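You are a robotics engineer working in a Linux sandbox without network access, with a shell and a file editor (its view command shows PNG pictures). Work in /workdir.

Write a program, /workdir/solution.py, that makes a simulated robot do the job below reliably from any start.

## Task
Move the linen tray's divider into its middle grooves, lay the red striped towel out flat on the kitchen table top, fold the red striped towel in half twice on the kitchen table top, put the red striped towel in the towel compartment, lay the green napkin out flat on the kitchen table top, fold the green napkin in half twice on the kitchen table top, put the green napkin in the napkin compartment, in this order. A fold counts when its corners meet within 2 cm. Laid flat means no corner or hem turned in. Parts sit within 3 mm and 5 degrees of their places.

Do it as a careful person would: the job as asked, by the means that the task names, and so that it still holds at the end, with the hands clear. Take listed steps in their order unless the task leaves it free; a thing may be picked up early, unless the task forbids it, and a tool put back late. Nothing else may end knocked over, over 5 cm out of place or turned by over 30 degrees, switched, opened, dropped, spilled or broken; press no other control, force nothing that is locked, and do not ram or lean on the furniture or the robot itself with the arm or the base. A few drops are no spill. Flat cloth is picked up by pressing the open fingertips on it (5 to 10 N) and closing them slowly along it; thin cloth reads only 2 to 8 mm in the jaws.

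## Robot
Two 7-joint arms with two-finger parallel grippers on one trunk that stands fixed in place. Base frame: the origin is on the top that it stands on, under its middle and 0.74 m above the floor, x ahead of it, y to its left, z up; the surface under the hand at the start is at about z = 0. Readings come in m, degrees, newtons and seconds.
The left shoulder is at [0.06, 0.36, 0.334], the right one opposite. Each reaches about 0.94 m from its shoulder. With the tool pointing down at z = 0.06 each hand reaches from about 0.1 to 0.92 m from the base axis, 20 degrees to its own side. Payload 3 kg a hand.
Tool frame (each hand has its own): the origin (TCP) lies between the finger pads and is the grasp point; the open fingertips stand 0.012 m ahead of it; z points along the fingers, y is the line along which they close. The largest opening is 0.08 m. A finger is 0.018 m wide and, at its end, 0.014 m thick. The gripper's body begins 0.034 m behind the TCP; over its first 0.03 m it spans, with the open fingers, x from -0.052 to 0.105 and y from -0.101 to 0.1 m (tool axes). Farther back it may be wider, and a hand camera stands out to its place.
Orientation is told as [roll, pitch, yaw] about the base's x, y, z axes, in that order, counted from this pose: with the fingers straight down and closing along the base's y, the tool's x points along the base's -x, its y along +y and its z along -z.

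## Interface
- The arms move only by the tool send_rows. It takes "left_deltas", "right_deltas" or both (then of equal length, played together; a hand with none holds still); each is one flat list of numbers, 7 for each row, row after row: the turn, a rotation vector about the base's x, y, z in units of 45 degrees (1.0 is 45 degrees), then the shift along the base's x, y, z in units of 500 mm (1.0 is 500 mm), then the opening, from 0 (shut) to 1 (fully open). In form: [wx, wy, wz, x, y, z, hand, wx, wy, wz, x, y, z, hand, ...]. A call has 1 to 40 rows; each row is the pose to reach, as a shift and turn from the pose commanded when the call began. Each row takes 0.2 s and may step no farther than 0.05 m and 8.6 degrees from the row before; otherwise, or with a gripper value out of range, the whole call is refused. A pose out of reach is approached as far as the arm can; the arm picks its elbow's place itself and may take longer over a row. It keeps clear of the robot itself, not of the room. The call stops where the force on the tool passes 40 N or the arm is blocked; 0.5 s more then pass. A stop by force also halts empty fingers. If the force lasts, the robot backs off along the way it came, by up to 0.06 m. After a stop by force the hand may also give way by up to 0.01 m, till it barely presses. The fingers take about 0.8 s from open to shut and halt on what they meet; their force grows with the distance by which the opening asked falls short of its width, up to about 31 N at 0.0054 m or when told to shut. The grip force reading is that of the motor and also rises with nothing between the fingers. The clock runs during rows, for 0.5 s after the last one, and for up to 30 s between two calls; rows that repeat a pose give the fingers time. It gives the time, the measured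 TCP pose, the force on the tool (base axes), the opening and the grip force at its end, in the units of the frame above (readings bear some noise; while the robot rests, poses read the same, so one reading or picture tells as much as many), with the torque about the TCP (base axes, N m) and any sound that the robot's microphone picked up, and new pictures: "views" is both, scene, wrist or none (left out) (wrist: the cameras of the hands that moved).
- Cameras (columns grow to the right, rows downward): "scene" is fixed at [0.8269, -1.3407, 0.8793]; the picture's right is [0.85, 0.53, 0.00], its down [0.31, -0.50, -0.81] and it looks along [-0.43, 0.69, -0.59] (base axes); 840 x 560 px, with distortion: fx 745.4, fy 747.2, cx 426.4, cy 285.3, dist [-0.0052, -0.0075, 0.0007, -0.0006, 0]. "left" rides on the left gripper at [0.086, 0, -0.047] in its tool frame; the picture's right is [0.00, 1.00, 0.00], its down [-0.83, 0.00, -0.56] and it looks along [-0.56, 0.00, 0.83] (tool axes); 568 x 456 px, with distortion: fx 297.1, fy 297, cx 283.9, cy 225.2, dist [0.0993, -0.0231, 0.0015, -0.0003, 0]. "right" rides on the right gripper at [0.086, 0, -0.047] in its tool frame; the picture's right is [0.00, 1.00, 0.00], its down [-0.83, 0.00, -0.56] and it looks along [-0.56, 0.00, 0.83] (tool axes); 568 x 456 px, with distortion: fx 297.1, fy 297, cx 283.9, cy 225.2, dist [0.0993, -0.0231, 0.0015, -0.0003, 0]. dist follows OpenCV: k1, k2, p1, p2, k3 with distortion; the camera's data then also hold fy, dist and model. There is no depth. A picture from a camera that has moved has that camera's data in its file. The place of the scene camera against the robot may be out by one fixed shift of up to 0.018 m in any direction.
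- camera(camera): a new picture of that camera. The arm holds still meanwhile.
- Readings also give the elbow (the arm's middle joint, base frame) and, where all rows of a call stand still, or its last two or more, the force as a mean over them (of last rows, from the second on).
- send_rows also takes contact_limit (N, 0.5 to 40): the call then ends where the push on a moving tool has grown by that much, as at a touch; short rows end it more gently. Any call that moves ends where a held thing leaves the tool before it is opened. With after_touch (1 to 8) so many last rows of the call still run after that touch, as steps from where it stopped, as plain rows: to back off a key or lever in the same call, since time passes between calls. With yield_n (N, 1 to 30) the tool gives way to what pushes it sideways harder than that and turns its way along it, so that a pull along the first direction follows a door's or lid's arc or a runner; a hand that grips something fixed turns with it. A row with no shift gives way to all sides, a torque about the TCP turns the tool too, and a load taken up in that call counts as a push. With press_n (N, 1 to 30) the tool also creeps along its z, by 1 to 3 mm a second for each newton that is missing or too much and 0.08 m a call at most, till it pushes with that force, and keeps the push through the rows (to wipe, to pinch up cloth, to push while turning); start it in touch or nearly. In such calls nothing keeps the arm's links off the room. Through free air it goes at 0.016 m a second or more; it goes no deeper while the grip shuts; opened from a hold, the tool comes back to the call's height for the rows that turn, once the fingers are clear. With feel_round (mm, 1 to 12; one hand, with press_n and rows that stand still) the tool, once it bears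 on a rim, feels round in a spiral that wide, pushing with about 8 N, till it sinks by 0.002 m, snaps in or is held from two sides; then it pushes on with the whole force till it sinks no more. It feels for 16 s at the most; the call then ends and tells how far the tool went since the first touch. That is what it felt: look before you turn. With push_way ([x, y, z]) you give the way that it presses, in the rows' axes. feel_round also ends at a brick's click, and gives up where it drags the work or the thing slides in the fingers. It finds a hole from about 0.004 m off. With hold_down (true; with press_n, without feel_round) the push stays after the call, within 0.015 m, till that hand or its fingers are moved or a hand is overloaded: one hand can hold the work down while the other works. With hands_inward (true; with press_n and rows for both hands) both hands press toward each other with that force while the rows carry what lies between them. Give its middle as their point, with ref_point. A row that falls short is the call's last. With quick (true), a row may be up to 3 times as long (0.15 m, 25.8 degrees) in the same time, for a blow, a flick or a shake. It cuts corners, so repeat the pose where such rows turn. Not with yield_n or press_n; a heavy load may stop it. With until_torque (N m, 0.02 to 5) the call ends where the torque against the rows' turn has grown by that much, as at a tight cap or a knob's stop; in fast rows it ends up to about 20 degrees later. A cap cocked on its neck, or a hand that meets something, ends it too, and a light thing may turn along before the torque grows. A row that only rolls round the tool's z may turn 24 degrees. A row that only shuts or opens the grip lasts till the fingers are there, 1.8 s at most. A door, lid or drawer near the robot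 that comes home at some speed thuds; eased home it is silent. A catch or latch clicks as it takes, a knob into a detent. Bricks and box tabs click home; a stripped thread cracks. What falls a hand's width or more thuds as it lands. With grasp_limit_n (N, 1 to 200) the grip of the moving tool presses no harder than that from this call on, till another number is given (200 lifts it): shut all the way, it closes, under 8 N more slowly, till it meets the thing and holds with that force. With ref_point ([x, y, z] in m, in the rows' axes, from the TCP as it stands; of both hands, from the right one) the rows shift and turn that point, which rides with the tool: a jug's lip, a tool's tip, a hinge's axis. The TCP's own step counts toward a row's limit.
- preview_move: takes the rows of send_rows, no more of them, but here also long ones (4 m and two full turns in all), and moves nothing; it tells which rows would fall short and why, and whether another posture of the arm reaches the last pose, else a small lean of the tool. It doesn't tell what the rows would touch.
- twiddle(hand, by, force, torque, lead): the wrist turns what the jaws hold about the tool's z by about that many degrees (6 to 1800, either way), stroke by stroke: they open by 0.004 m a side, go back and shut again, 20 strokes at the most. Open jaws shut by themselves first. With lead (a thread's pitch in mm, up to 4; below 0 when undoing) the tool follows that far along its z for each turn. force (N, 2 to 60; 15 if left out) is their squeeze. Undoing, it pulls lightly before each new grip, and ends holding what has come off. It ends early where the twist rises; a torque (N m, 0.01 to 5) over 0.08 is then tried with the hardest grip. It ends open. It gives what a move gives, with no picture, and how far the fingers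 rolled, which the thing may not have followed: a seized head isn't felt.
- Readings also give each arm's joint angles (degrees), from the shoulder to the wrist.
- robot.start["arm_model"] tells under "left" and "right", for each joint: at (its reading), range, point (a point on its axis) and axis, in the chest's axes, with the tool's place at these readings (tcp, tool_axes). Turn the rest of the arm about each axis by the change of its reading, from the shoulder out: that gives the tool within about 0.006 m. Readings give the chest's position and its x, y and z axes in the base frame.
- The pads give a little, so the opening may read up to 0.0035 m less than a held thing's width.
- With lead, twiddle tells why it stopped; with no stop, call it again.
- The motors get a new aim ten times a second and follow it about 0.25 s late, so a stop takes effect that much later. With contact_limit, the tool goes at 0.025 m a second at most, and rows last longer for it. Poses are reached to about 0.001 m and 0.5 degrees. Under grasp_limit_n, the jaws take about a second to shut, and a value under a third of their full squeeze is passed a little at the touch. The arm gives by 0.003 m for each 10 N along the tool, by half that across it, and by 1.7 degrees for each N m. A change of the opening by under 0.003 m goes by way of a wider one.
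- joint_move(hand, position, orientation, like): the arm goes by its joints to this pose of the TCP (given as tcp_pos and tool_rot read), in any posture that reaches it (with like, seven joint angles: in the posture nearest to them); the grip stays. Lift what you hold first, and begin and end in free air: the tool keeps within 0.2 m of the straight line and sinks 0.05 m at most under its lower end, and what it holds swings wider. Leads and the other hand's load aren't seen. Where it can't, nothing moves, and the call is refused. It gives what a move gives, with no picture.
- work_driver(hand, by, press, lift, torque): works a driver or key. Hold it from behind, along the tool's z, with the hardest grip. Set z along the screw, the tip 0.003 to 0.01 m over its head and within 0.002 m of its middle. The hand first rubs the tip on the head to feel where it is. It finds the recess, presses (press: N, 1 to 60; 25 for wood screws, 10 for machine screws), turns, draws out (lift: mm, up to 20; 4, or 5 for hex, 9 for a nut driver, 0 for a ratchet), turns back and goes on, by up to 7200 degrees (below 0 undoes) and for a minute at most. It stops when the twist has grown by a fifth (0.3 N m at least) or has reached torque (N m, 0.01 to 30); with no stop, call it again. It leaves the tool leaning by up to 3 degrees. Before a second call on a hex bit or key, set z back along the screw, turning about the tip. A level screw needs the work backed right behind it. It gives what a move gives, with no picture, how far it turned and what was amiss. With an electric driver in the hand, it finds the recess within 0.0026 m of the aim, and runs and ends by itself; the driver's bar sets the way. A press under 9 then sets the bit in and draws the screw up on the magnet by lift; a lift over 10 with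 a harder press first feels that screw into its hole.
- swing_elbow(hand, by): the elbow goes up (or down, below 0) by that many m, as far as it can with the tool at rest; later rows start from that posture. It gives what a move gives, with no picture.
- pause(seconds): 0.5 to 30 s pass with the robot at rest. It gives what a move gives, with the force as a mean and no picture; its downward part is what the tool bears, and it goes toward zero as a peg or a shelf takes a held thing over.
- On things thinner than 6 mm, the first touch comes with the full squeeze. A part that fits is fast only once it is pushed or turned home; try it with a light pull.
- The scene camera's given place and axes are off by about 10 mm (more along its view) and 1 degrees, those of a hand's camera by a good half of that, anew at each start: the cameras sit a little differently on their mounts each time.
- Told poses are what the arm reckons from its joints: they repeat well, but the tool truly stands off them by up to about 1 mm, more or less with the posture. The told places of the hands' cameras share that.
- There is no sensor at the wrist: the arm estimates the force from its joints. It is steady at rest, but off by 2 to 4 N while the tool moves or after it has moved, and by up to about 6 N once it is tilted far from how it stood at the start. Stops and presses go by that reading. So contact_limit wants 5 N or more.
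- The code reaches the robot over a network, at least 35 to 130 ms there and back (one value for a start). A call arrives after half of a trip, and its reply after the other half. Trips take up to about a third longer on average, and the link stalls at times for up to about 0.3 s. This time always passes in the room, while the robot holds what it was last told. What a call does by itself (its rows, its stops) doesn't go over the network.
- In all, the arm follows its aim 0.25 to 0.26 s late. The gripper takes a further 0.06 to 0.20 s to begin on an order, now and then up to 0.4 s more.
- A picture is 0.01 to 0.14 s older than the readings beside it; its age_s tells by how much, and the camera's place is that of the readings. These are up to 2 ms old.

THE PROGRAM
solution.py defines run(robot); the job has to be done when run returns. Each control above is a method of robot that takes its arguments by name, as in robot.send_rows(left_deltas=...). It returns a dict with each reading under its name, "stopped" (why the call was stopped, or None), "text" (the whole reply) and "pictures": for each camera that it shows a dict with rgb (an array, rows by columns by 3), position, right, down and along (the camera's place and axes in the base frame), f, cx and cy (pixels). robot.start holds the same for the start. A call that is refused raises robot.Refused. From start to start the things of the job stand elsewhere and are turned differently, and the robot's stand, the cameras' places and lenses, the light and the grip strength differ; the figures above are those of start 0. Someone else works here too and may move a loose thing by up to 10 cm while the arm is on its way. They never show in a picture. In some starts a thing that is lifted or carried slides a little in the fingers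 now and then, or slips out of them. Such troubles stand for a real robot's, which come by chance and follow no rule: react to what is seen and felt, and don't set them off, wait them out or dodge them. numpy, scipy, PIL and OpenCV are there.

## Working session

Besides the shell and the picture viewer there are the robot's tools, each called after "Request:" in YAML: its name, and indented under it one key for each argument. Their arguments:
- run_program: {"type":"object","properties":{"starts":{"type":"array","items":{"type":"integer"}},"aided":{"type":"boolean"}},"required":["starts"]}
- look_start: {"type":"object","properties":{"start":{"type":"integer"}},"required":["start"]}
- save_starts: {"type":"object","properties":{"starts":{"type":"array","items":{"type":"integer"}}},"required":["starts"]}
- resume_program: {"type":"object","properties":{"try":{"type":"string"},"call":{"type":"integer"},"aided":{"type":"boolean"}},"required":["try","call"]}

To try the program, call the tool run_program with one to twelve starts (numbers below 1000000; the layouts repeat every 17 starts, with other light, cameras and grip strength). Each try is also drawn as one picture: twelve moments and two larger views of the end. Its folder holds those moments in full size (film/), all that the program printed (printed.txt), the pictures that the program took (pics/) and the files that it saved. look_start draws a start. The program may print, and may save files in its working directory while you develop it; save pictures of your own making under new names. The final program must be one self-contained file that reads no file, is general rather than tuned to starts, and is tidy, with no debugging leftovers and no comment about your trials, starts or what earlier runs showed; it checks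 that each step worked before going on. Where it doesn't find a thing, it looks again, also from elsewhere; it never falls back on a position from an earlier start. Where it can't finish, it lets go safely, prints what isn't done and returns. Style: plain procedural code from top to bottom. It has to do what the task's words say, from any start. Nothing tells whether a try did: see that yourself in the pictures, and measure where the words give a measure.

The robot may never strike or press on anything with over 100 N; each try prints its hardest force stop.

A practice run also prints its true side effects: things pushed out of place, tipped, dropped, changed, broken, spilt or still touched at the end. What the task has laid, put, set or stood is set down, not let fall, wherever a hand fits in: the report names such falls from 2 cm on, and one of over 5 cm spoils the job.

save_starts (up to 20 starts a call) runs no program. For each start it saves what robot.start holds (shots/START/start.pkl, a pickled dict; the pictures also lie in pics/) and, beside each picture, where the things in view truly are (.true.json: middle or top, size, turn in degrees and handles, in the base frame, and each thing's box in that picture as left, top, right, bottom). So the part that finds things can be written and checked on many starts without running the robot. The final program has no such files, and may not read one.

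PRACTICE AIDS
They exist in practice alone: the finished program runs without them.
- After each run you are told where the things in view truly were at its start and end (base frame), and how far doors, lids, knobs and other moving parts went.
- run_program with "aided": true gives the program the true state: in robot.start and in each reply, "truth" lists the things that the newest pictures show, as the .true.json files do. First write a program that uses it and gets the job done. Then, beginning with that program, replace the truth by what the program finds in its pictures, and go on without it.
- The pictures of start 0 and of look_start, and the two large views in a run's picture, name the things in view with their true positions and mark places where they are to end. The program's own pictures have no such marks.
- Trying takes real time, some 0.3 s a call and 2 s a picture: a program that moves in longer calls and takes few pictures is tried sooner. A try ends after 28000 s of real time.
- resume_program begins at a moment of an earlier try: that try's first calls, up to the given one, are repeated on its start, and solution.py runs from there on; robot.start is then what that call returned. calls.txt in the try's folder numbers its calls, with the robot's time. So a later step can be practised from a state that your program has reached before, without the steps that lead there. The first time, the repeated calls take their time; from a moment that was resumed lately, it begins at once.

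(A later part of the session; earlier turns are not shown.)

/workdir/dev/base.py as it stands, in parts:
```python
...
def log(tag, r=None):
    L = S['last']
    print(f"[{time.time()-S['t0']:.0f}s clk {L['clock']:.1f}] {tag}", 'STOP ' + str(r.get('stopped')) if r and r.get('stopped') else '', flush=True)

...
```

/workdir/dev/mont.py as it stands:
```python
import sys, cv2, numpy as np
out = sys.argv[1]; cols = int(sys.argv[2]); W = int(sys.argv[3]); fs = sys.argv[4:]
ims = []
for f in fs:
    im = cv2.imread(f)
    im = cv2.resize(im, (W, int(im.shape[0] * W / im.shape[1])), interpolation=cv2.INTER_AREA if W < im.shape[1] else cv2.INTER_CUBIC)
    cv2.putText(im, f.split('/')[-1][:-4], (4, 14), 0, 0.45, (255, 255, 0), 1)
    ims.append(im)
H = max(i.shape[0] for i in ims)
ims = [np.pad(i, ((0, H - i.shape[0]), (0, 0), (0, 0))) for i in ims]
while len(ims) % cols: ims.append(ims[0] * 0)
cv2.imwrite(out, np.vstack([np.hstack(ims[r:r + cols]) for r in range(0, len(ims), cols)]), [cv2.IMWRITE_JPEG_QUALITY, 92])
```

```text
   !! ['right hand out of reach, approached as far as the arm can: row 4 (row 4: joint 4, 6 at its end (1 is at the shoulder); short by 0.024 m and 0.0 degrees)']
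[42s clk 13.7] lay STOP stopped in row 5 (right hand): the force on the tool passed its limit at 40 N (the readings are from after the stop); the commanded pose is now the measured one
    right [0.0971, -0.5707, 0.0143] [0.3, 0.0, -76.3] F [1.4, 1.6, 2.3] w 0.0024 g 10.2 q [-127.0, 35.1, 56.2, 174.1, 63.5, -32.0, -59.6]
[54s clk 17.0] look 
    left [0.481, 0.2997, 0.3122] [-0.1, 33.8, -44.9] F [0.5, -0.7, -0.9] w 0.08 g 0.0 q [25.2, -1.6, -9.4, 122.0, -15.9, 90.0, -24.6]
[[ 0.23  -0.735  0.009]
 [ 0.247 -0.613  0.001]
 [ 0.227 -0.511  0.001]
 [ 0.082 -0.578  0.001]]
   !! ['left hand out of reach, approached as far as the arm can: row 17 (row 17: the arm would meet the other arm; short by 0.039 m and 3.0 degrees)']
[70s clk 21.1] above 
    left [0.2981, -0.3665, 0.1569] [-3.8, 8.9, -90.0] F [-0.4, 1.7, -0.4] w 0.049 g 0.0 q [66.1, 64.5, 13.2, 41.5, -11.0, 84.5, -14.8]
Traceback (most recent call last):
  File "solution.py", line 153, in run
    pinch('left', p, pick_yaw('left', p, ang(d)))
    ~~~~~^^^^^^^^^^^^^^^^^^^^^^^^^^^^^^^^^^^^^^^^
  File "solution.py", line 117, in pinch
    r = play(rows, press_n=force); log('pinch' + tag, r); show(h)
  File "solution.py", line 71, in play
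    r = note(S['robot'].send_rows(**args, **kw))
             ~~~~~~~~~~~~~~~~~~~~^^^^^^^^^^^^^^
Refused: row 1 steps farther than a row can; nothing moved

start 11: the program ran to its end; ended at 75 s after 34 calls; force stops 1, the hardest at 40 N; side effects: none; picture: runs/004_start11/film.png
truly, at the start (base frame, m): tray divider middle [0.243, -0.097, 0.045], turned 90.0 degrees; red striped towel middle [0.253, -0.695, 0.019], its own corners [[0.273, -0.785, 0.011], [0.331, -0.656, 0.001], [0.264, -0.584, 0.001], [0.13, -0.721, 0.015]], 28% lying open; towel compartment top [0.457, -0.097, 0.006], turned 90.0 degrees; green napkin middle [0.451, -0.733, 0.02], its own corners [[0.429, -0.718, 0.001], [0.467, -0.613, 0.001], [0.404, -0.693, 0.011], [0.468, -0.877, 0.001]], 18% lying open; napkin compartment top [0.249, -0.097, 0.006], turned 90.0 degrees; linen tray middle [0.353, -0.097, 0.028], turned 90.0 degrees
truly, at the end (base frame, m): tray divider middle [0.243, -0.097, 0.045], turned 90.0 degrees; red striped towel middle [0.433, 0.133, 0.02], its own corners [[0.324, 0.071, 0.002], [0.39, 0.099, 0.01], [0.377, 0.148, 0.019], [0.499, 0.182, 0.027]], 21% lying open; towel compartment top [0.457, -0.097, 0.006], turned 90.0 degrees; green napkin middle [0.451, -0.733, 0.02], its own corners [[0.429, -0.718, 0.001], [0.467, -0.613, 0.001], [0.404, -0.693, 0.011], [0.468, -0.877, 0.001]], 18% lying open; napkin compartment top [0.249, -0.097, 0.006], turned 90.0 degrees; linen tray middle [0.353, -0.097, 0.028], turned 90.0 degrees
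4.2, -0.9, 21.9] w 0.0 g 25.4 q [14.1, 21.0, -4.0, 155.7, 22.8, 3.4, -10.1]
[150s clk 43.0] lift 
    left [0.4604, 0.2184, 0.5772] [0.1, -0.2, 2.2] F [0.5, 0.1, -0.9] w 0.0 g 25.1 q [29.8, -21.2, -7.7, 104.5, -3.0, 96.4, 24.4]
    right [0.4796, -0.2496, 0.2997] [0.3, 19.6, 30.0] F [0.7, 1.3, -0.3] w 0.0799 g 0.0 q [-79.4, 31.9, 104.3, 126.2, -29.5, 85.7, 11.2]
[[0.47  0.266 0.01 ]
 [0.434 0.34  0.001]
 [0.346 0.176 0.001]
 [0.501 0.078 0.001]]
[159s clk 50.4] lay 
    left [0.45, 0.6847, 0.0393] [-0.1, -0.2, 2.2] F [0.1, -2.1, -0.3] w 0.0 g 24.6 q [-8.2, 30.4, -27.2, 132.4, 35.2, 23.9, -62.7]
   !! ['right hand out of reach, approached as far as the arm can: row 10 (row 10: the arm is stretched; short by 0.044 m and 3.0 degrees)']
[163s clk 53.8] look 
    right [0.4738, 0.1549, 0.3096] [-1.1, 30.6, 51.9] F [1.9, 0.3, -1.3] w 0.0799 g 0.0 q [38.1, 63.5, 50.1, 28.5, -40.1, 127.2, 8.9]
[[0.47  0.266 0.01 ]
 [0.434 0.34  0.001]
 [0.346 0.176 0.001]
 [0.501 0.078 0.001]]
[168s clk 56.8] above STOP stopped in row 9 (right hand): the force on the tool passed its limit at 40 N (the readings are from after the stop); the commanded pose is now the measured one
    right [0.4993, 0.0928, 0.0213] [-0.2, 0.4, 4.4] F [-1.0, 0.8, 0.7] w 0.0398 g 0.1 q [5.8, 54.9, 43.0, 102.7, -52.0, 45.1, 71.9]
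[182s clk 60.9] pinch 
    right [0.5002, 0.0928, 0.0204] [-0.4, -0.3, 4.6] F [-1.6, -1.9, 7.9] w 0.0017 g 34.5 q [6.2, 54.7, 42.4, 102.8, -52.6, 44.6, 72.4]
[196s clk 63.4] lift 
    left [0.3294, 0.5995, 0.2997] [0.2, -0.5, 2.3] F [0.1, 0.5, -0.9] w 0.0 g 24.9 q [-5.0, -38.5, -35.4, 153.8, -24.3, 60.9, -19.6]
    right [0.3291, 0.1198, 0.2966] [0.0, 0.1, 4.8] F [-0.2, 1.1, 0.5] w 0.0017 g 34.9 q [-19.1, 18.9, 84.3, 120.1, -21.8, 59.8, 71.5]
[[0.249 0.083 0.001]
 [0.336 0.095 0.023]
 [0.28  0.141 0.112]
 [0.273 0.16  0.231]]
[219s clk 68.6] lay2 
    left [0.5606, 0.5999, 0.0403] [0.1, -0.2, 2.2] F [-1.2, -1.2, 0.0] w 0.0 g 24.8 q [5.0, 35.5, -28.0, 123.0, 34.1, 29.0, -46.8]
    right [0.5599, 0.1207, 0.0395] [0.1, 0.1, 4.8] F [-0.8, 0.7, 1.2] w 0.0017 g 35.0 q [10.9, 59.1, 41.0, 87.8, -46.1, 51.2, 63.2]
   !! ['right hand out of reach, approached as far as the arm can: row 5 (row 5: the arm is stretched; short by 0.005 m and 1.0 degrees)']
[228s clk 74.3] look 
    right [0.4968, 0.2104, 0.266] [-4.2, 18.4, 33.4] F [1.2, 0.0, -0.3] w 0.066 g 0.0 q [41.2, 68.2, 46.9, 24.2, -38.5, 112.9, 25.6]
[[0.324 0.071 0.002]
 [0.39  0.099 0.01 ]
 [0.377 0.148 0.019]
 [0.499 0.182 0.027]]

start 12: the program crashed; ended at 40 s after 12 calls; force stops 0; side effects: none; picture: runs/004_start12/film.png
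truly, at the start (base frame, m): tray divider middle [0.243, -0.097, 0.045], turned 90.0 degrees; red striped towel middle [0.158, -0.699, 0.02], its own corners [[0.164, -0.791, 0.001], [0.216, -0.682, 0.002], [0.209, -0.582, 0.001], [0.056, -0.74, 0.018]], 21% lying open; towel compartment top [0.457, -0.097, 0.006], turned 90.0 degrees; green napkin middle [0.477, -0.712, 0.028], its own corners [[0.445, -0.703, 0.001], [0.521, -0.611, 0.001], [0.467, -0.635, 0.018], [0.506, -0.817, 0.003]], 16% lying open; napkin compartment top [0.249, -0.097, 0.006], turned 90.0 degrees; linen tray middle [0.353, -0.097, 0.028], turned 90.0 degrees
truly, at the end (base frame, m): tray divider middle [0.243, -0.097, 0.045], turned 90.0 degrees; red striped towel middle [0.158, -0.699, 0.02], its own corners [[0.164, -0.791, 0.001], [0.216, -0.682, 0.002], [0.209, -0.582, 0.001], [0.056, -0.74, 0.018]], 21% lying open; towel compartment top [0.457, -0.097, 0.006], turned 90.0 degrees; green napkin middle [0.483, -0.696, 0.019], its own corners [[0.448, -0.697, 0.001], [0.526, -0.588, 0.001], [0.467, -0.599, 0.007], [0.519, -0.803, 0.001]], 17% lying open; linen tray middle [0.353, -0.097, 0.028], turned 90.0 degrees
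green napkin
[8s clk 6.5] look 
    right [0.5155, -0.7344, 0.3327] [0.0, 33.8, -30.0] F [-2.9, 2.2, 1.2] w 0.08 g 0.1 q [-25.5, 33.0, -17.5, 70.9, 2.4, 110.6, -12.9]
[21s clk 8.8] above 
    right [0.5119, -0.6339, 0.0202] [-0.1, 0.3, -23.7] F [-0.5, 0.3, 2.0] w 0.04 g 0.1 q [-21.2, 31.7, -8.4, 128.8, 12.2, 20.6, -16.2]
[58s clk 16.9] pinch 
    right [0.512, -0.6357, 0.0181] [-0.3, -0.1, -23.4] F [-0.3, 1.9, 8.0] w 0.0 g 5.8 q [-21.4, 32.1, -8.3, 128.8, 12.2, 19.7, -16.6]
[72s clk 25.6] carry 
    right [0.4504, 0.3003, 0.5776] [-0.1, -59.8, 60.4] F [-1.6, 1.4, 0.7] w 0.0 g 4.9 q [30.2, 15.2, 32.1, 91.2, -17.9, 16.4, 10.7]
[[ 0.448 -0.697  0.001]
 [ 0.526 -0.588  0.001]
 [ 0.467 -0.599  0.007]
 [ 0.519 -0.803  0.001]]
[84s clk 31.4] lay 
    right [0.4491, -0.1544, 0.1288] [19.2, -41.6, 52.7] F [-2.6, 0.9, 1.1] w 0.0 g 5.4 q [-68.3, 49.5, 67.0, 157.5, -37.2, -1.1, -33.8]
[88s clk 34.8] look 
    left [0.481, 0.2993, 0.3129] [0.1, 34.2, -44.7] F [0.1, -1.1, 0.2] w 0.08 g 0.0 q [24.2, -1.4, -8.3, 121.8, -16.0, 90.4, -24.5]
[[ 0.448 -0.697  0.001]
 [ 0.526 -0.588  0.001]
 [ 0.467 -0.599  0.007]
 [ 0.519 -0.803  0.001]]
   !! ['left hand out of reach, approached as far as the arm can: row 11 (row 11: the arm would meet the other arm; short by 0.044 m and 2.0 degrees)']
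[94s clk 40.0] above 
    left [0.467, -0.1251, 0.2217] [3.1, 19.5, -25.0] F [-2.7, 8.2, 5.8] w 0.06 g 0.0 q [1.4, 59.7, 72.1, 82.7, -44.0, 93.5, 49.3]
Traceback (most recent call last):
  File "solution.py", line 153, in run
    pinch('left', p, pick_yaw('left', p, ang(d)))
    ~~~~~^^^^^^^^^^^^^^^^^^^^^^^^^^^^^^^^^^^^^^^^
  File "solution.py", line 117, in pinch
    r = play(rows, press_n=force); log('pinch' + tag, r); show(h)
  File "solution.py", line 71, in play
    r = note(S['robot'].send_rows(**args, **kw))
             ~~~~~~~~~~~~~~~~~~~~^^^^^^^^^^^^^^
Refused: row 1 steps farther than a row can; nothing moved

start 14: the program ran to its end; ended at 83 s after 34 calls; force stops 0; side effects: red towel is still touched; picture: runs/004_start14/film.png
truly, at the start (base frame, m): tray divider middle [0.243, -0.097, 0.045], turned 90.0 degrees; red striped towel middle [0.229, -0.708, 0.019], its own corners [[0.245, -0.783, 0.003], [0.282, -0.679, 0.001], [0.243, -0.59, 0.013], [0.078, -0.747, 0.001]], 26% lying open; towel compartment top [0.457, -0.097, 0.006], turned 90.0 degrees; green napkin middle [0.485, -0.74, 0.017], its own corners [[0.461, -0.726, 0.001], [0.511, -0.619, 0.001], [0.439, -0.685, 0.013], [0.51, -0.881, 0.001]], 25% lying open; napkin compartment top [0.249, -0.097, 0.006], turned 90.0 degrees; linen tray middle [0.353, -0.097, 0.028], turned 90.0 degrees
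truly, at the end (base frame, m): tray divider middle [0.243, -0.097, 0.045], turned 90.0 degrees; red striped towel middle [0.581, 0.599, -0.197], its own corners [[0.502, 0.607, 0.033], [0.532, 0.601, -0.174], [0.559, 0.548, -0.444], [0.522, 0.583, -0.367]], 9% lying open; towel compartment top [0.457, -0.097, 0.006], turned 90.0 degrees; green napkin middle [0.485, -0.74, 0.017], its own corners [[0.461, -0.726, 0.001], [0.511, -0.619, 0.001], [0.439, -0.685, 0.013], [0.51, -0.881, 0.001]], 25% lying open; napkin compartment top [0.249, -0.097, 0.006], turned 90.0 degrees; linen tray middle [0.353, -0.097, 0.028], turned 90.0 degrees
lift 
    left [0.4599, 0.2198, 0.5768] [0.0, 0.0, -0.2] F [-1.7, 0.7, -1.2] w 0.0027 g 21.7 q [-27.5, -27.0, 33.4, 104.0, 14.7, 98.7, 5.0]
    right [0.4797, -0.2499, 0.3005] [0.0, 19.8, 30.0] F [-0.8, 0.5, 0.2] w 0.0797 g 0.0 q [-79.4, 31.5, 104.3, 126.1, -29.4, 86.0, 11.0]
[[0.402 0.227 0.568]
 [0.436 0.244 0.366]
 [0.507 0.244 0.1  ]
 [0.421 0.264 0.165]]
[207s clk 51.1] lay 
    left [0.4497, 0.6856, 0.0397] [0.1, -0.2, 0.2] F [-1.5, 0.1, -0.6] w 0.0027 g 22.1 q [-53.5, 26.9, 11.5, 134.0, -15.1, 19.9, -28.8]
   !! ['right hand out of reach, approached as far as the arm can: row 10 (row 10: the arm is stretched; short by 0.044 m and 3.0 degrees)']
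[219s clk 54.5] look 
    right [0.4742, 0.1549, 0.3092] [-1.0, 30.6, 52.2] F [-0.1, 0.4, 0.8] w 0.0797 g 0.1 q [38.6, 63.7, 49.4, 27.7, -39.9, 127.4, 8.2]
[[0.392 0.697 0.03 ]
 [0.486 0.488 0.001]
 [0.475 0.275 0.001]
 [0.324 0.323 0.001]]
[232s clk 58.4] above 
    right [0.329, 0.3378, 0.0175] [-0.1, 0.1, -19.0] F [-3.0, 0.1, 0.8] w 0.0396 g 0.0 q [43.9, 69.6, 38.8, 67.8, -44.3, 57.1, 106.6]
[260s clk 67.6] pinch 
    right [0.3297, 0.3395, 0.0141] [0.3, -0.2, -19.1] F [-1.5, 0.1, 7.3] w 0.002 g 9.6 q [44.5, 70.0, 38.2, 67.1, -44.3, 56.6, 106.6]
   !! ['stopped in row 10 (right hand): the held thing left the tool; the commanded pose is now the measured one']
[273s clk 70.4] lift STOP stopped in row 10 (right hand): the held thing left the tool; the commanded pose is now the measured one
    left [0.3443, 0.6075, 0.2836] [0.1, -0.5, 0.4] F [-1.1, 2.1, -0.4] w 0.0027 g 22.0 q [-55.3, -27.7, 14.2, 153.5, 8.5, 53.4, -47.4]
    right [0.3284, 0.1434, 0.2778] [0.7, -0.5, -18.9] F [-0.8, -1.4, -0.1] w 0.0 g 0.8 q [-1.7, 16.3, 67.0, 118.0, -18.6, 56.2, 93.8]
[[0.286 0.613 0.275]
 [0.32  0.598 0.068]
 [0.391 0.34  0.001]
 [0.353 0.491 0.005]]
[296s clk 76.2] lay2 
    left [0.5599, 0.6007, 0.0399] [-0.1, -0.6, 0.4] F [-0.7, 0.6, -0.3] w 0.0027 g 21.5 q [-41.8, 32.0, 14.4, 124.5, -17.4, 24.8, -13.3]
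    right [0.5601, 0.121, 0.0411] [0.8, -0.5, -19.0] F [-2.9, -1.4, -0.9] w 0.0 g 0.8 q [13.7, 56.4, 36.6, 89.1, -42.0, 47.9, 85.5]
   !! ['right hand out of reach, approached as far as the arm can: row 7 (row 7: the arm is stretched; short by 0.023 m and 8.0 degrees)']
[323s clk 82.5] look 
    right [0.4946, 0.2111, 0.2684] [-6.2, 18.2, 22.0] F [-0.8, -1.2, -0.2] w 0.068 g 0.0 q [40.9, 65.9, 41.0, 27.0, -30.9, 111.2, 36.4]
[[ 0.502  0.607  0.033]
 [ 0.532  0.601 -0.174]
 [ 0.559  0.548 -0.444]
 [ 0.522  0.583 -0.367]]

start 15: the program crashed; ended at 38 s after 12 calls; force stops 0; side effects: none; picture: runs/004_start15/film.png
truly, at the start (base frame, m): tray divider middle [0.243, -0.097, 0.045], turned 90.0 degrees; red striped towel middle [0.23, -0.715, 0.018], its own corners [[0.253, -0.776, 0.001], [0.313, -0.679, 0.001], [0.234, -0.608, 0.008], [0.122, -0.69, 0.001]], 28% lying open; towel compartment top [0.457, -0.097, 0.006], turned 90.0 degrees; green napkin middle [0.451, -0.733, 0.02], its own corners [[0.429, -0.718, 0.001], [0.467, -0.613, 0.001], [0.404, -0.693, 0.011], [0.468, -0.877, 0.001]], 18% lying open; napkin compartment top [0.249, -0.097, 0.006], turned 90.0 degrees; linen tray middle [0.353, -0.097, 0.028], turned 90.0 degrees
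truly, at the end (base frame, m): tray divider middle [0.243, -0.097, 0.045], turned 90.0 degrees; red striped towel middle [0.23, -0.715, 0.018], its own corners [[0.253, -0.776, 0.001], [0.313, -0.679, 0.001], [0.234, -0.608, 0.008], [0.122, -0.69, 0.001]], 28% lying open; towel compartment top [0.457, -0.097, 0.006], turned 90.0 degrees; green napkin middle [0.449, -0.722, 0.017], its own corners [[0.43, -0.71, 0.001], [0.463, -0.596, 0.001], [0.4, -0.686, 0.009], [0.478, -0.868, 0.001]], 19% lying open; linen tray middle [0.353, -0.097, 0.028], turned 90.0 degrees
green napkin
[8s clk 6.2] look 
    right [0.4901, -0.7565, 0.3333] [0.0, 33.8, -30.2] F [-0.2, 1.5, -1.7] w 0.08 g 0.0 q [-37.7, 30.6, -3.7, 73.2, -4.6, 109.4, -11.5]
[20s clk 8.7] above 
    right [0.4638, -0.6377, 0.0196] [-0.1, 0.4, -7.4] F [0.8, 0.1, 0.6] w 0.0399 g 0.0 q [-37.0, 27.9, 1.9, 136.5, -4.3, 15.9, -23.8]
[62s clk 17.3] pinch 
    right [0.4643, -0.6384, 0.0155] [-0.3, -0.6, -7.6] F [1.1, -2.3, 7.9] w 0.0 g 8.5 q [-37.3, 28.6, 2.0, 136.7, -4.0, 14.1, -23.9]
[76s clk 25.6] carry 
    right [0.4488, 0.3017, 0.5768] [0.3, -59.3, 60.0] F [0.7, -0.9, -0.8] w 0.0 g 7.6 q [12.5, 21.1, 54.1, 89.2, -36.9, 20.5, 22.6]
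[[ 0.43  -0.71   0.001]
 [ 0.463 -0.596  0.001]
 [ 0.4   -0.686  0.009]
 [ 0.478 -0.868  0.001]]
[88s clk 31.5] lay 
    right [0.4509, -0.1553, 0.1293] [18.9, -41.9, 52.4] F [0.6, -0.5, -1.7] w 0.0 g 8.4 q [-70.6, 56.5, 64.5, 153.1, -66.3, 4.4, -11.2]
[92s clk 34.1] look 
    left [0.4818, 0.2972, 0.313] [0.1, 34.2, -44.9] F [-1.5, 0.2, 0.3] w 0.08 g 0.1 q [24.6, -1.2, -8.4, 121.5, -15.9, 90.5, -24.5]
[[ 0.43  -0.71   0.001]
 [ 0.463 -0.596  0.001]
 [ 0.4   -0.686  0.009]
 [ 0.478 -0.868  0.001]]
   !! ['left hand out of reach, approached as far as the arm can: row 10 (row 10: the arm would meet the other arm; short by 0.008 m and 0.0 degrees)']
[96s clk 37.4] above 
    left [0.4613, -0.1242, 0.2229] [2.7, 19.3, -26.0] F [-1.4, 6.8, 2.4] w 0.0626 g 0.0 q [46.4, 31.7, 3.1, 87.3, 3.4, 79.9, 21.7]
Traceback (most recent call last):
  File "solution.py", line 153, in run
    pinch('left', p, pick_yaw('left', p, ang(d)))
    ~~~~~^^^^^^^^^^^^^^^^^^^^^^^^^^^^^^^^^^^^^^^^
  File "solution.py", line 117, in pinch
    r = play(rows, press_n=force); log('pinch' + tag, r); show(h)
  File "solution.py", line 71, in play
    r = note(S['robot'].send_rows(**args, **kw))
             ~~~~~~~~~~~~~~~~~~~~^^^^^^^^^^^^^^
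Refused: row 1 steps farther than a row can; nothing moved

start 16: the program ran to its end; ended at 85 s after 34 calls; force stops 0; side effects: green napkin is still touched; picture: runs/004_start16/film.png
truly, at the start (base frame, m): tray divider middle [0.243, -0.097, 0.045], turned 90.0 degrees; red striped towel middle [0.228, -0.671, 0.02], its own corners [[0.231, -0.745, 0.001], [0.315, -0.65, 0.001], [0.254, -0.585, 0.003], [0.086, -0.632, 0.003]], 24% lying open; towel compartment top [0.457, -0.097, 0.006], turned 90.0 degrees; green napkin middle [0.451, -0.733, 0.02], its own corners [[0.429, -0.718, 0.001], [0.467, -0.613, 0.001], [0.404, -0.693, 0.011], [0.468, -0.877, 0.001]], 18% lying open; napkin compartment top [0.249, -0.097, 0.006], turned 90.0 degrees; linen tray middle [0.353, -0.097, 0.028], turned 90.0 degrees
truly, at the end (base frame, m): tray divider middle [0.243, -0.097, 0.045], turned 90.0 degrees; red striped towel middle [0.228, -0.671, 0.02], its own corners [[0.231, -0.745, 0.001], [0.315, -0.65, 0.001], [0.254, -0.585, 0.003], [0.086, -0.632, 0.003]], 24% lying open; towel compartment top [0.457, -0.097, 0.006], turned 90.0 degrees; green napkin middle [0.573, 0.596, -0.135], its own corners [[0.574, 0.608, -0.235], [0.576, 0.534, -0.336], [0.469, 0.587, -0.179], [0.56, 0.613, -0.009]], 15% lying open; napkin compartment top [0.249, -0.097, 0.006], turned 90.0 degrees; linen tray middle [0.353, -0.097, 0.028], turned 90.0 degrees
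4.6, 25.2, -5.3, 143.2, 10.3, 12.1, -11.1]
[183s clk 41.3] pinch 
    left [0.5118, 0.3027, 0.0139] [0.2, -0.6, -11.0] F [-0.7, 0.5, 9.0] w 0.002 g 22.0 q [14.1, 26.2, -4.8, 143.1, 10.6, 10.3, -11.5]
[211s clk 48.8] lift 
    left [0.4579, 0.2206, 0.5762] [0.1, -0.3, -11.0] F [1.0, -0.9, -0.7] w 0.002 g 21.7 q [21.3, -21.6, -1.4, 105.3, -0.7, 96.1, 8.9]
    right [0.4797, -0.2495, 0.3001] [0.2, 20.1, 30.0] F [-1.2, -0.6, 0.1] w 0.08 g 0.1 q [-78.3, 32.6, 103.6, 125.7, -30.1, 86.7, 11.7]
[[0.491 0.25  0.307]
 [0.471 0.199 0.208]
 [0.347 0.224 0.356]
 [0.463 0.227 0.518]]
[238s clk 55.9] lay 
    left [0.4501, 0.6245, 0.0405] [-0.1, -0.3, -11.2] F [0.4, 0.0, 0.1] w 0.002 g 22.5 q [-12.0, 24.4, -18.0, 140.3, 25.5, 17.9, -64.1]
   !! ['right hand out of reach, approached as far as the arm can: row 10 (row 10: the arm is stretched; short by 0.044 m and 3.0 degrees)']
[247s clk 58.9] look 
    right [0.4739, 0.1561, 0.3095] [-0.7, 30.4, 52.2] F [-1.7, -2.1, 0.4] w 0.08 g 0.0 q [39.9, 65.0, 50.0, 24.6, -41.3, 128.4, 7.6]
[[ 0.46   0.402  0.001]
 [ 0.42   0.31   0.001]
 [ 0.333  0.497  0.001]
 [ 0.445  0.631 -0.014]]
[259s clk 62.1] above 
    right [0.4214, 0.3252, 0.0193] [0.0, 0.2, -5.4] F [-0.1, -0.2, 0.1] w 0.0402 g 0.1 q [42.4, 74.8, 37.5, 54.5, -41.6, 61.9, 82.0]
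[288s clk 70.3] pinch 
    right [0.4226, 0.3267, 0.0132] [0.1, -0.6, -5.7] F [-1.0, -3.1, 8.4] w 0.0 g 10.7 q [43.2, 75.5, 36.6, 53.7, -41.7, 61.3, 82.4]
[304s clk 73.7] lift 
    left [0.331, 0.5998, 0.2999] [-0.1, -0.2, -11.2] F [-0.3, 0.5, -0.5] w 0.002 g 21.9 q [-11.2, -35.6, -29.5, 153.7, -19.1, 59.7, -37.1]
    right [0.3288, 0.179, 0.2951] [-0.1, -0.2, -5.6] F [-0.2, -0.5, 0.1] w 0.0 g 10.2 q [8.1, 21.2, 61.0, 108.9, -21.2, 62.1, 83.3]
[[0.34  0.61  0.025]
 [0.384 0.477 0.001]
 [0.227 0.592 0.082]
 [0.328 0.615 0.252]]
[332s clk 79.8] lay2 
    left [0.561, 0.5993, 0.0401] [-0.1, -0.2, -11.2] F [-0.5, 0.7, -0.2] w 0.002 g 21.8 q [-2.4, 33.5, -21.0, 123.6, 26.3, 27.0, -55.0]
    right [0.5597, 0.1798, 0.0401] [-0.1, -0.1, -5.5] F [-0.9, -0.6, 0.3] w 0.0 g 10.3 q [22.2, 63.2, 35.7, 74.4, -39.8, 54.9, 71.3]
   !! ['right hand out of reach, approached as far as the arm can: row 5 (row 5: the arm is stretched; short by 0.018 m and 6.0 degrees)']
[350s clk 85.2] look 
    right [0.5109, 0.2262, 0.2499] [-4.8, 13.9, 20.6] F [-0.6, -0.8, 0.2] w 0.064 g 0.1 q [41.0, 67.7, 41.0, 26.7, -32.7, 105.3, 37.6]
[[ 0.576  0.606 -0.235]
 [ 0.576  0.533 -0.336]
 [ 0.467  0.588 -0.179]
 [ 0.559  0.613 -0.009]]
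```

```bash
cd /workdir; ls runs
```

```text
002_start0
003_start0
003_start1
003_start2
003_start3
004_start0
004_start1
004_start10
004_start11
004_start12
004_start14
004_start15
004_start16
004_start3
004_start4
004_start7
004_start8
```

```bash
cd /workdir; for s in 0 1 3 4 7 8 10 11 12 14 15 16; do echo "== $s $(head -1 runs/004_start$s/printed.txt)"; grep -A1 -E "\] pinch" runs/004_start$s/printed.txt | grep -v "^--" | paste - - | sed -E 's/\[[0-9]+s //; s/ q \[.*//; s/stopped in (row [0-9]+).*measured one/\1/' | cut -c1-170; done
python3 dev/mont.py tmp/m.jpg 4 420 $(ls runs/004_start{1,3,7,11,14,16}/pics/*left.png | grep -v 000_ | awk -F/ '{c[$2]++; if (c[$2]<=2) print}')
```

```text
== 0 red striped towel
clk 13.8] pinch 	    right [0.1305, -0.6607, 0.0149] [0.1, -0.1, -107.6] F [1.0, -0.7, 11.0] w 0.0 g 22.9
== 1 red striped towel
clk 11.6] pinch STOP row 8	    right [0.1273, -0.6572, 0.0147] [-0.4, -0.3, -81.5] F [1.0, -0.5, 4.2] w 0.0161 g 0.0
clk 35.8] pinch 	    left [0.5104, 0.2958, 0.0158] [-0.1, -0.2, -10.8] F [-1.9, 1.2, 7.8] w 0.0028 g 38.4
clk 59.8] pinch 	    right [0.5345, 0.2854, 0.0948] [0.0, 0.2, 12.7] F [-0.3, 0.4, 2.7] w 0.0 g 30.9
== 3 green napkin
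clk 13.0] pinch 	    right [0.5032, -0.6323, 0.0155] [-0.1, -0.3, 2.4] F [-0.5, -0.4, 7.8] w 0.0017 g 27.7
clk 41.5] pinch 	    left [0.4159, 0.2624, 0.0153] [-0.4, -0.4, 8.2] F [-0.8, -1.4, 7.9] w 0.0022 g 29.9
== 4 red striped towel
clk 12.3] pinch STOP row 6	    right [0.0321, -0.6601, 0.0151] [-0.1, -0.1, -98.1] F [1.2, 1.2, 0.6] w 0.03 g 0.1
== 7 green napkin
clk 18.1] pinch 	    right [0.4482, -0.6247, 0.0164] [-0.5, 0.2, 21.5] F [0.2, -1.4, 8.3] w 0.0019 g 41.2
clk 43.0] pinch 	    left [0.3552, 0.3384, 0.0142] [-0.5, 0.1, 17.2] F [0.9, 0.3, 3.6] w 0.0021 g 38.1
clk 69.0] pinch 	    right [0.4054, 0.2414, 0.0141] [0.2, -0.3, -6.8] F [-0.8, -1.0, 8.4] w 0.0 g 23.2
== 8 green napkin
clk 17.5] pinch 	    right [0.5159, -0.6004, 0.0158] [-0.1, -0.1, -7.9] F [-0.8, 0.1, 8.4] w 0.0 g 11.6
== 10 red striped towel
clk 11.3] pinch STOP row 6	    right [0.0542, -0.6766, 0.0148] [0.2, 0.0, -76.2] F [0.1, 2.4, 1.0] w 0.032 g 0.1
== 11 red striped towel
clk 11.7] pinch 	    right [0.1558, -0.7155, 0.023] [-0.2, -0.3, -78.0] F [2.1, 1.8, 8.8] w 0.0024 g 40.0
clk 35.1] pinch 	    left [0.4372, 0.329, 0.0144] [0.1, -0.2, 2.2] F [-4.2, -0.9, 21.9] w 0.0 g 25.4
clk 60.9] pinch 	    right [0.5002, 0.0928, 0.0204] [-0.4, -0.3, 4.6] F [-1.6, -1.9, 7.9] w 0.0017 g 34.5
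== 12 green napkin
clk 16.9] pinch 	    right [0.512, -0.6357, 0.0181] [-0.3, -0.1, -23.4] F [-0.3, 1.9, 8.0] w 0.0 g 5.8
== 14 red striped towel
clk 14.2] pinch 	    right [0.1029, -0.7406, 0.0149] [-0.1, -0.2, -75.5] F [1.5, -0.2, 8.1] w 0.0022 g 21.5
clk 37.8] pinch 	    left [0.4495, 0.2968, 0.0149] [-0.2, -0.3, -0.1] F [0.6, -1.1, 6.9] w 0.0027 g 22.6
clk 67.6] pinch 	    right [0.3297, 0.3395, 0.0141] [0.3, -0.2, -19.1] F [-1.5, 0.1, 7.3] w 0.002 g 9.6
== 15 green napkin
clk 17.3] pinch 	    right [0.4643, -0.6384, 0.0155] [-0.3, -0.6, -7.6] F [1.1, -2.3, 7.9] w 0.0 g 8.5
== 16 green napkin
clk 17.4] pinch 	    right [0.4643, -0.6375, 0.015] [-0.4, 0.1, -7.7] F [0.7, 1.2, 7.7] w 0.002 g 14.2
clk 41.3] pinch 	    left [0.5118, 0.3027, 0.0139] [0.2, -0.6, -11.0] F [-0.7, 0.5, 9.0] w 0.002 g 22.0
clk 70.3] pinch 	    right [0.4226, 0.3267, 0.0132] [0.1, -0.6, -5.7] F [-1.0, -3.1, 8.4] w 0.0 g 10.7
```

View /workdir/tmp/m.jpg

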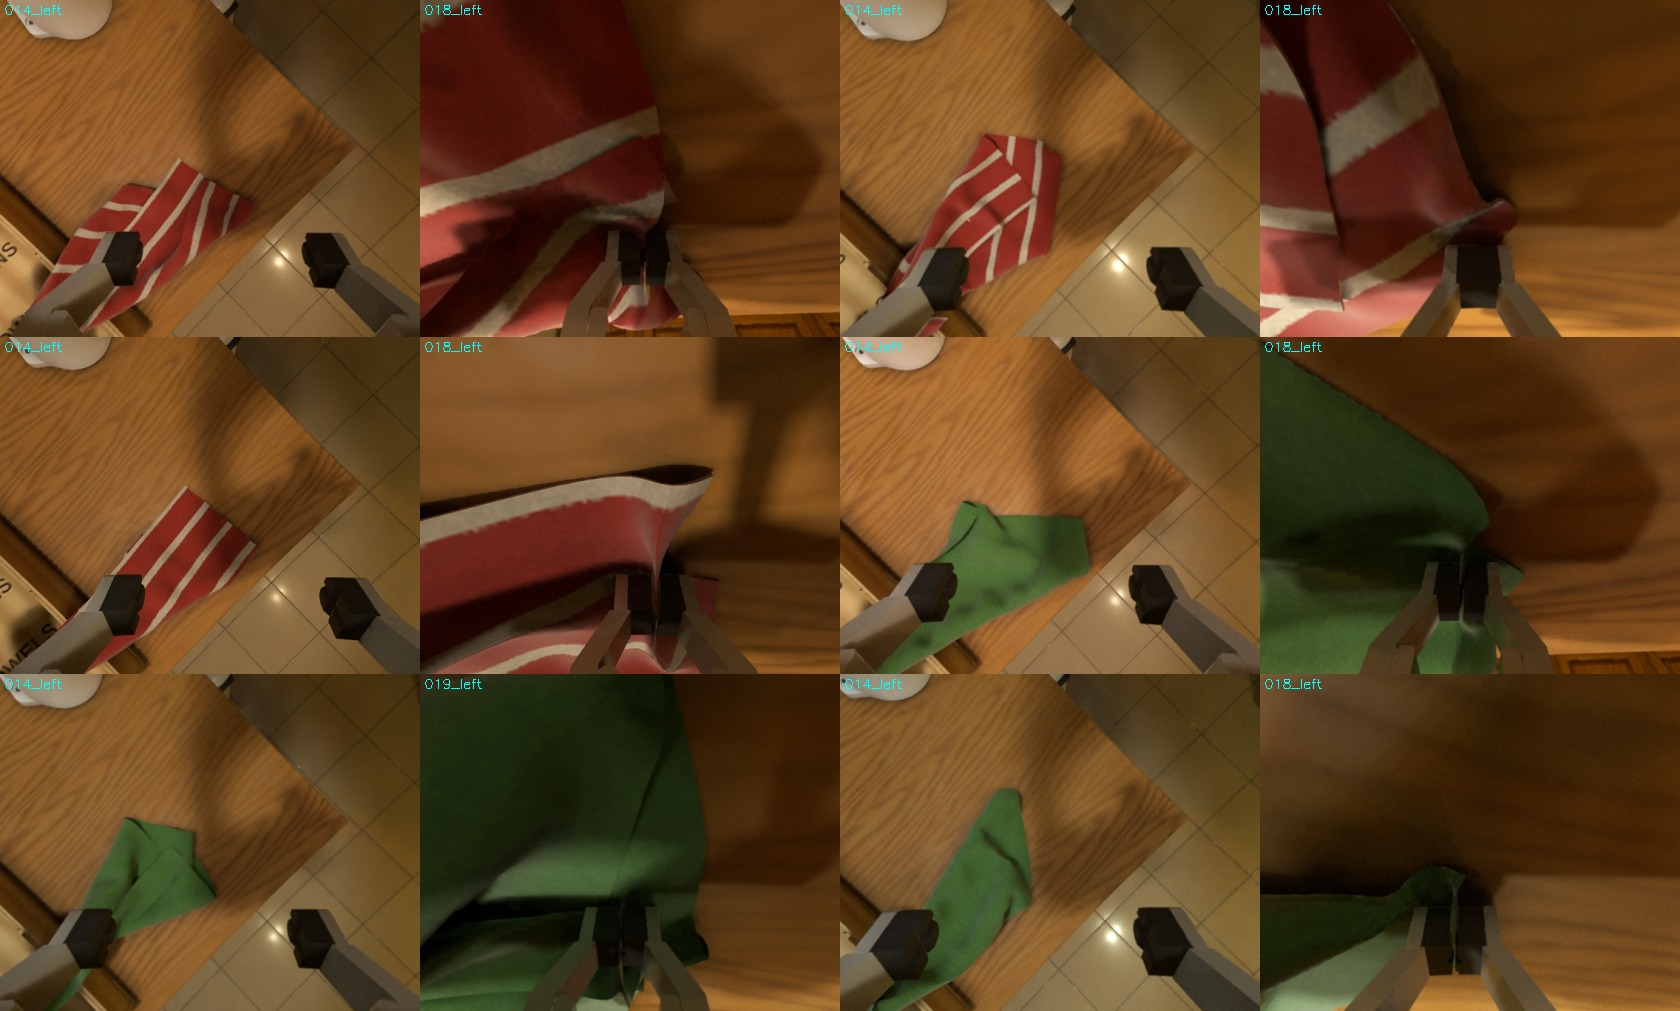

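```bash
cd /workdir; cat > dev/chroma.py <<'EOF'
import sys,cv2,numpy as np
fs=sys.argv[1:]
rows=[]
for f in fs:
    im=cv2.imread(f); g=cv2.GaussianBlur(im.astype(np.float32),(0,0),1.0)+3
    B,G,R=np.log(g).transpose(2,0,1)
    a=R-G; b=G-B
    def cm(x,lo,hi): return cv2.applyColorMap(np.clip((x-lo)/(hi-lo)*255,0,255).astype(np.uint8),cv2.COLORMAP_TURBO)
    rows.append(cv2.resize(np.vstack([im,cm(a,-0.7,1.5),cm(b,-0.2,1.8)]),(340,819),interpolation=cv2.INTER_AREA))
cv2.imwrite('/workdir/tmp/m.jpg',np.hstack(rows))
EOF
python3 dev/chroma.py runs/004_start1/pics/014_left.png runs/004_start14/pics/014_left.png runs/004_start7/pics/014_left.png runs/002_start0/pics/002_right.png $(ls runs/004_start12/pics/*right.png | sed -n 2p)
```

```text
(no output)
```

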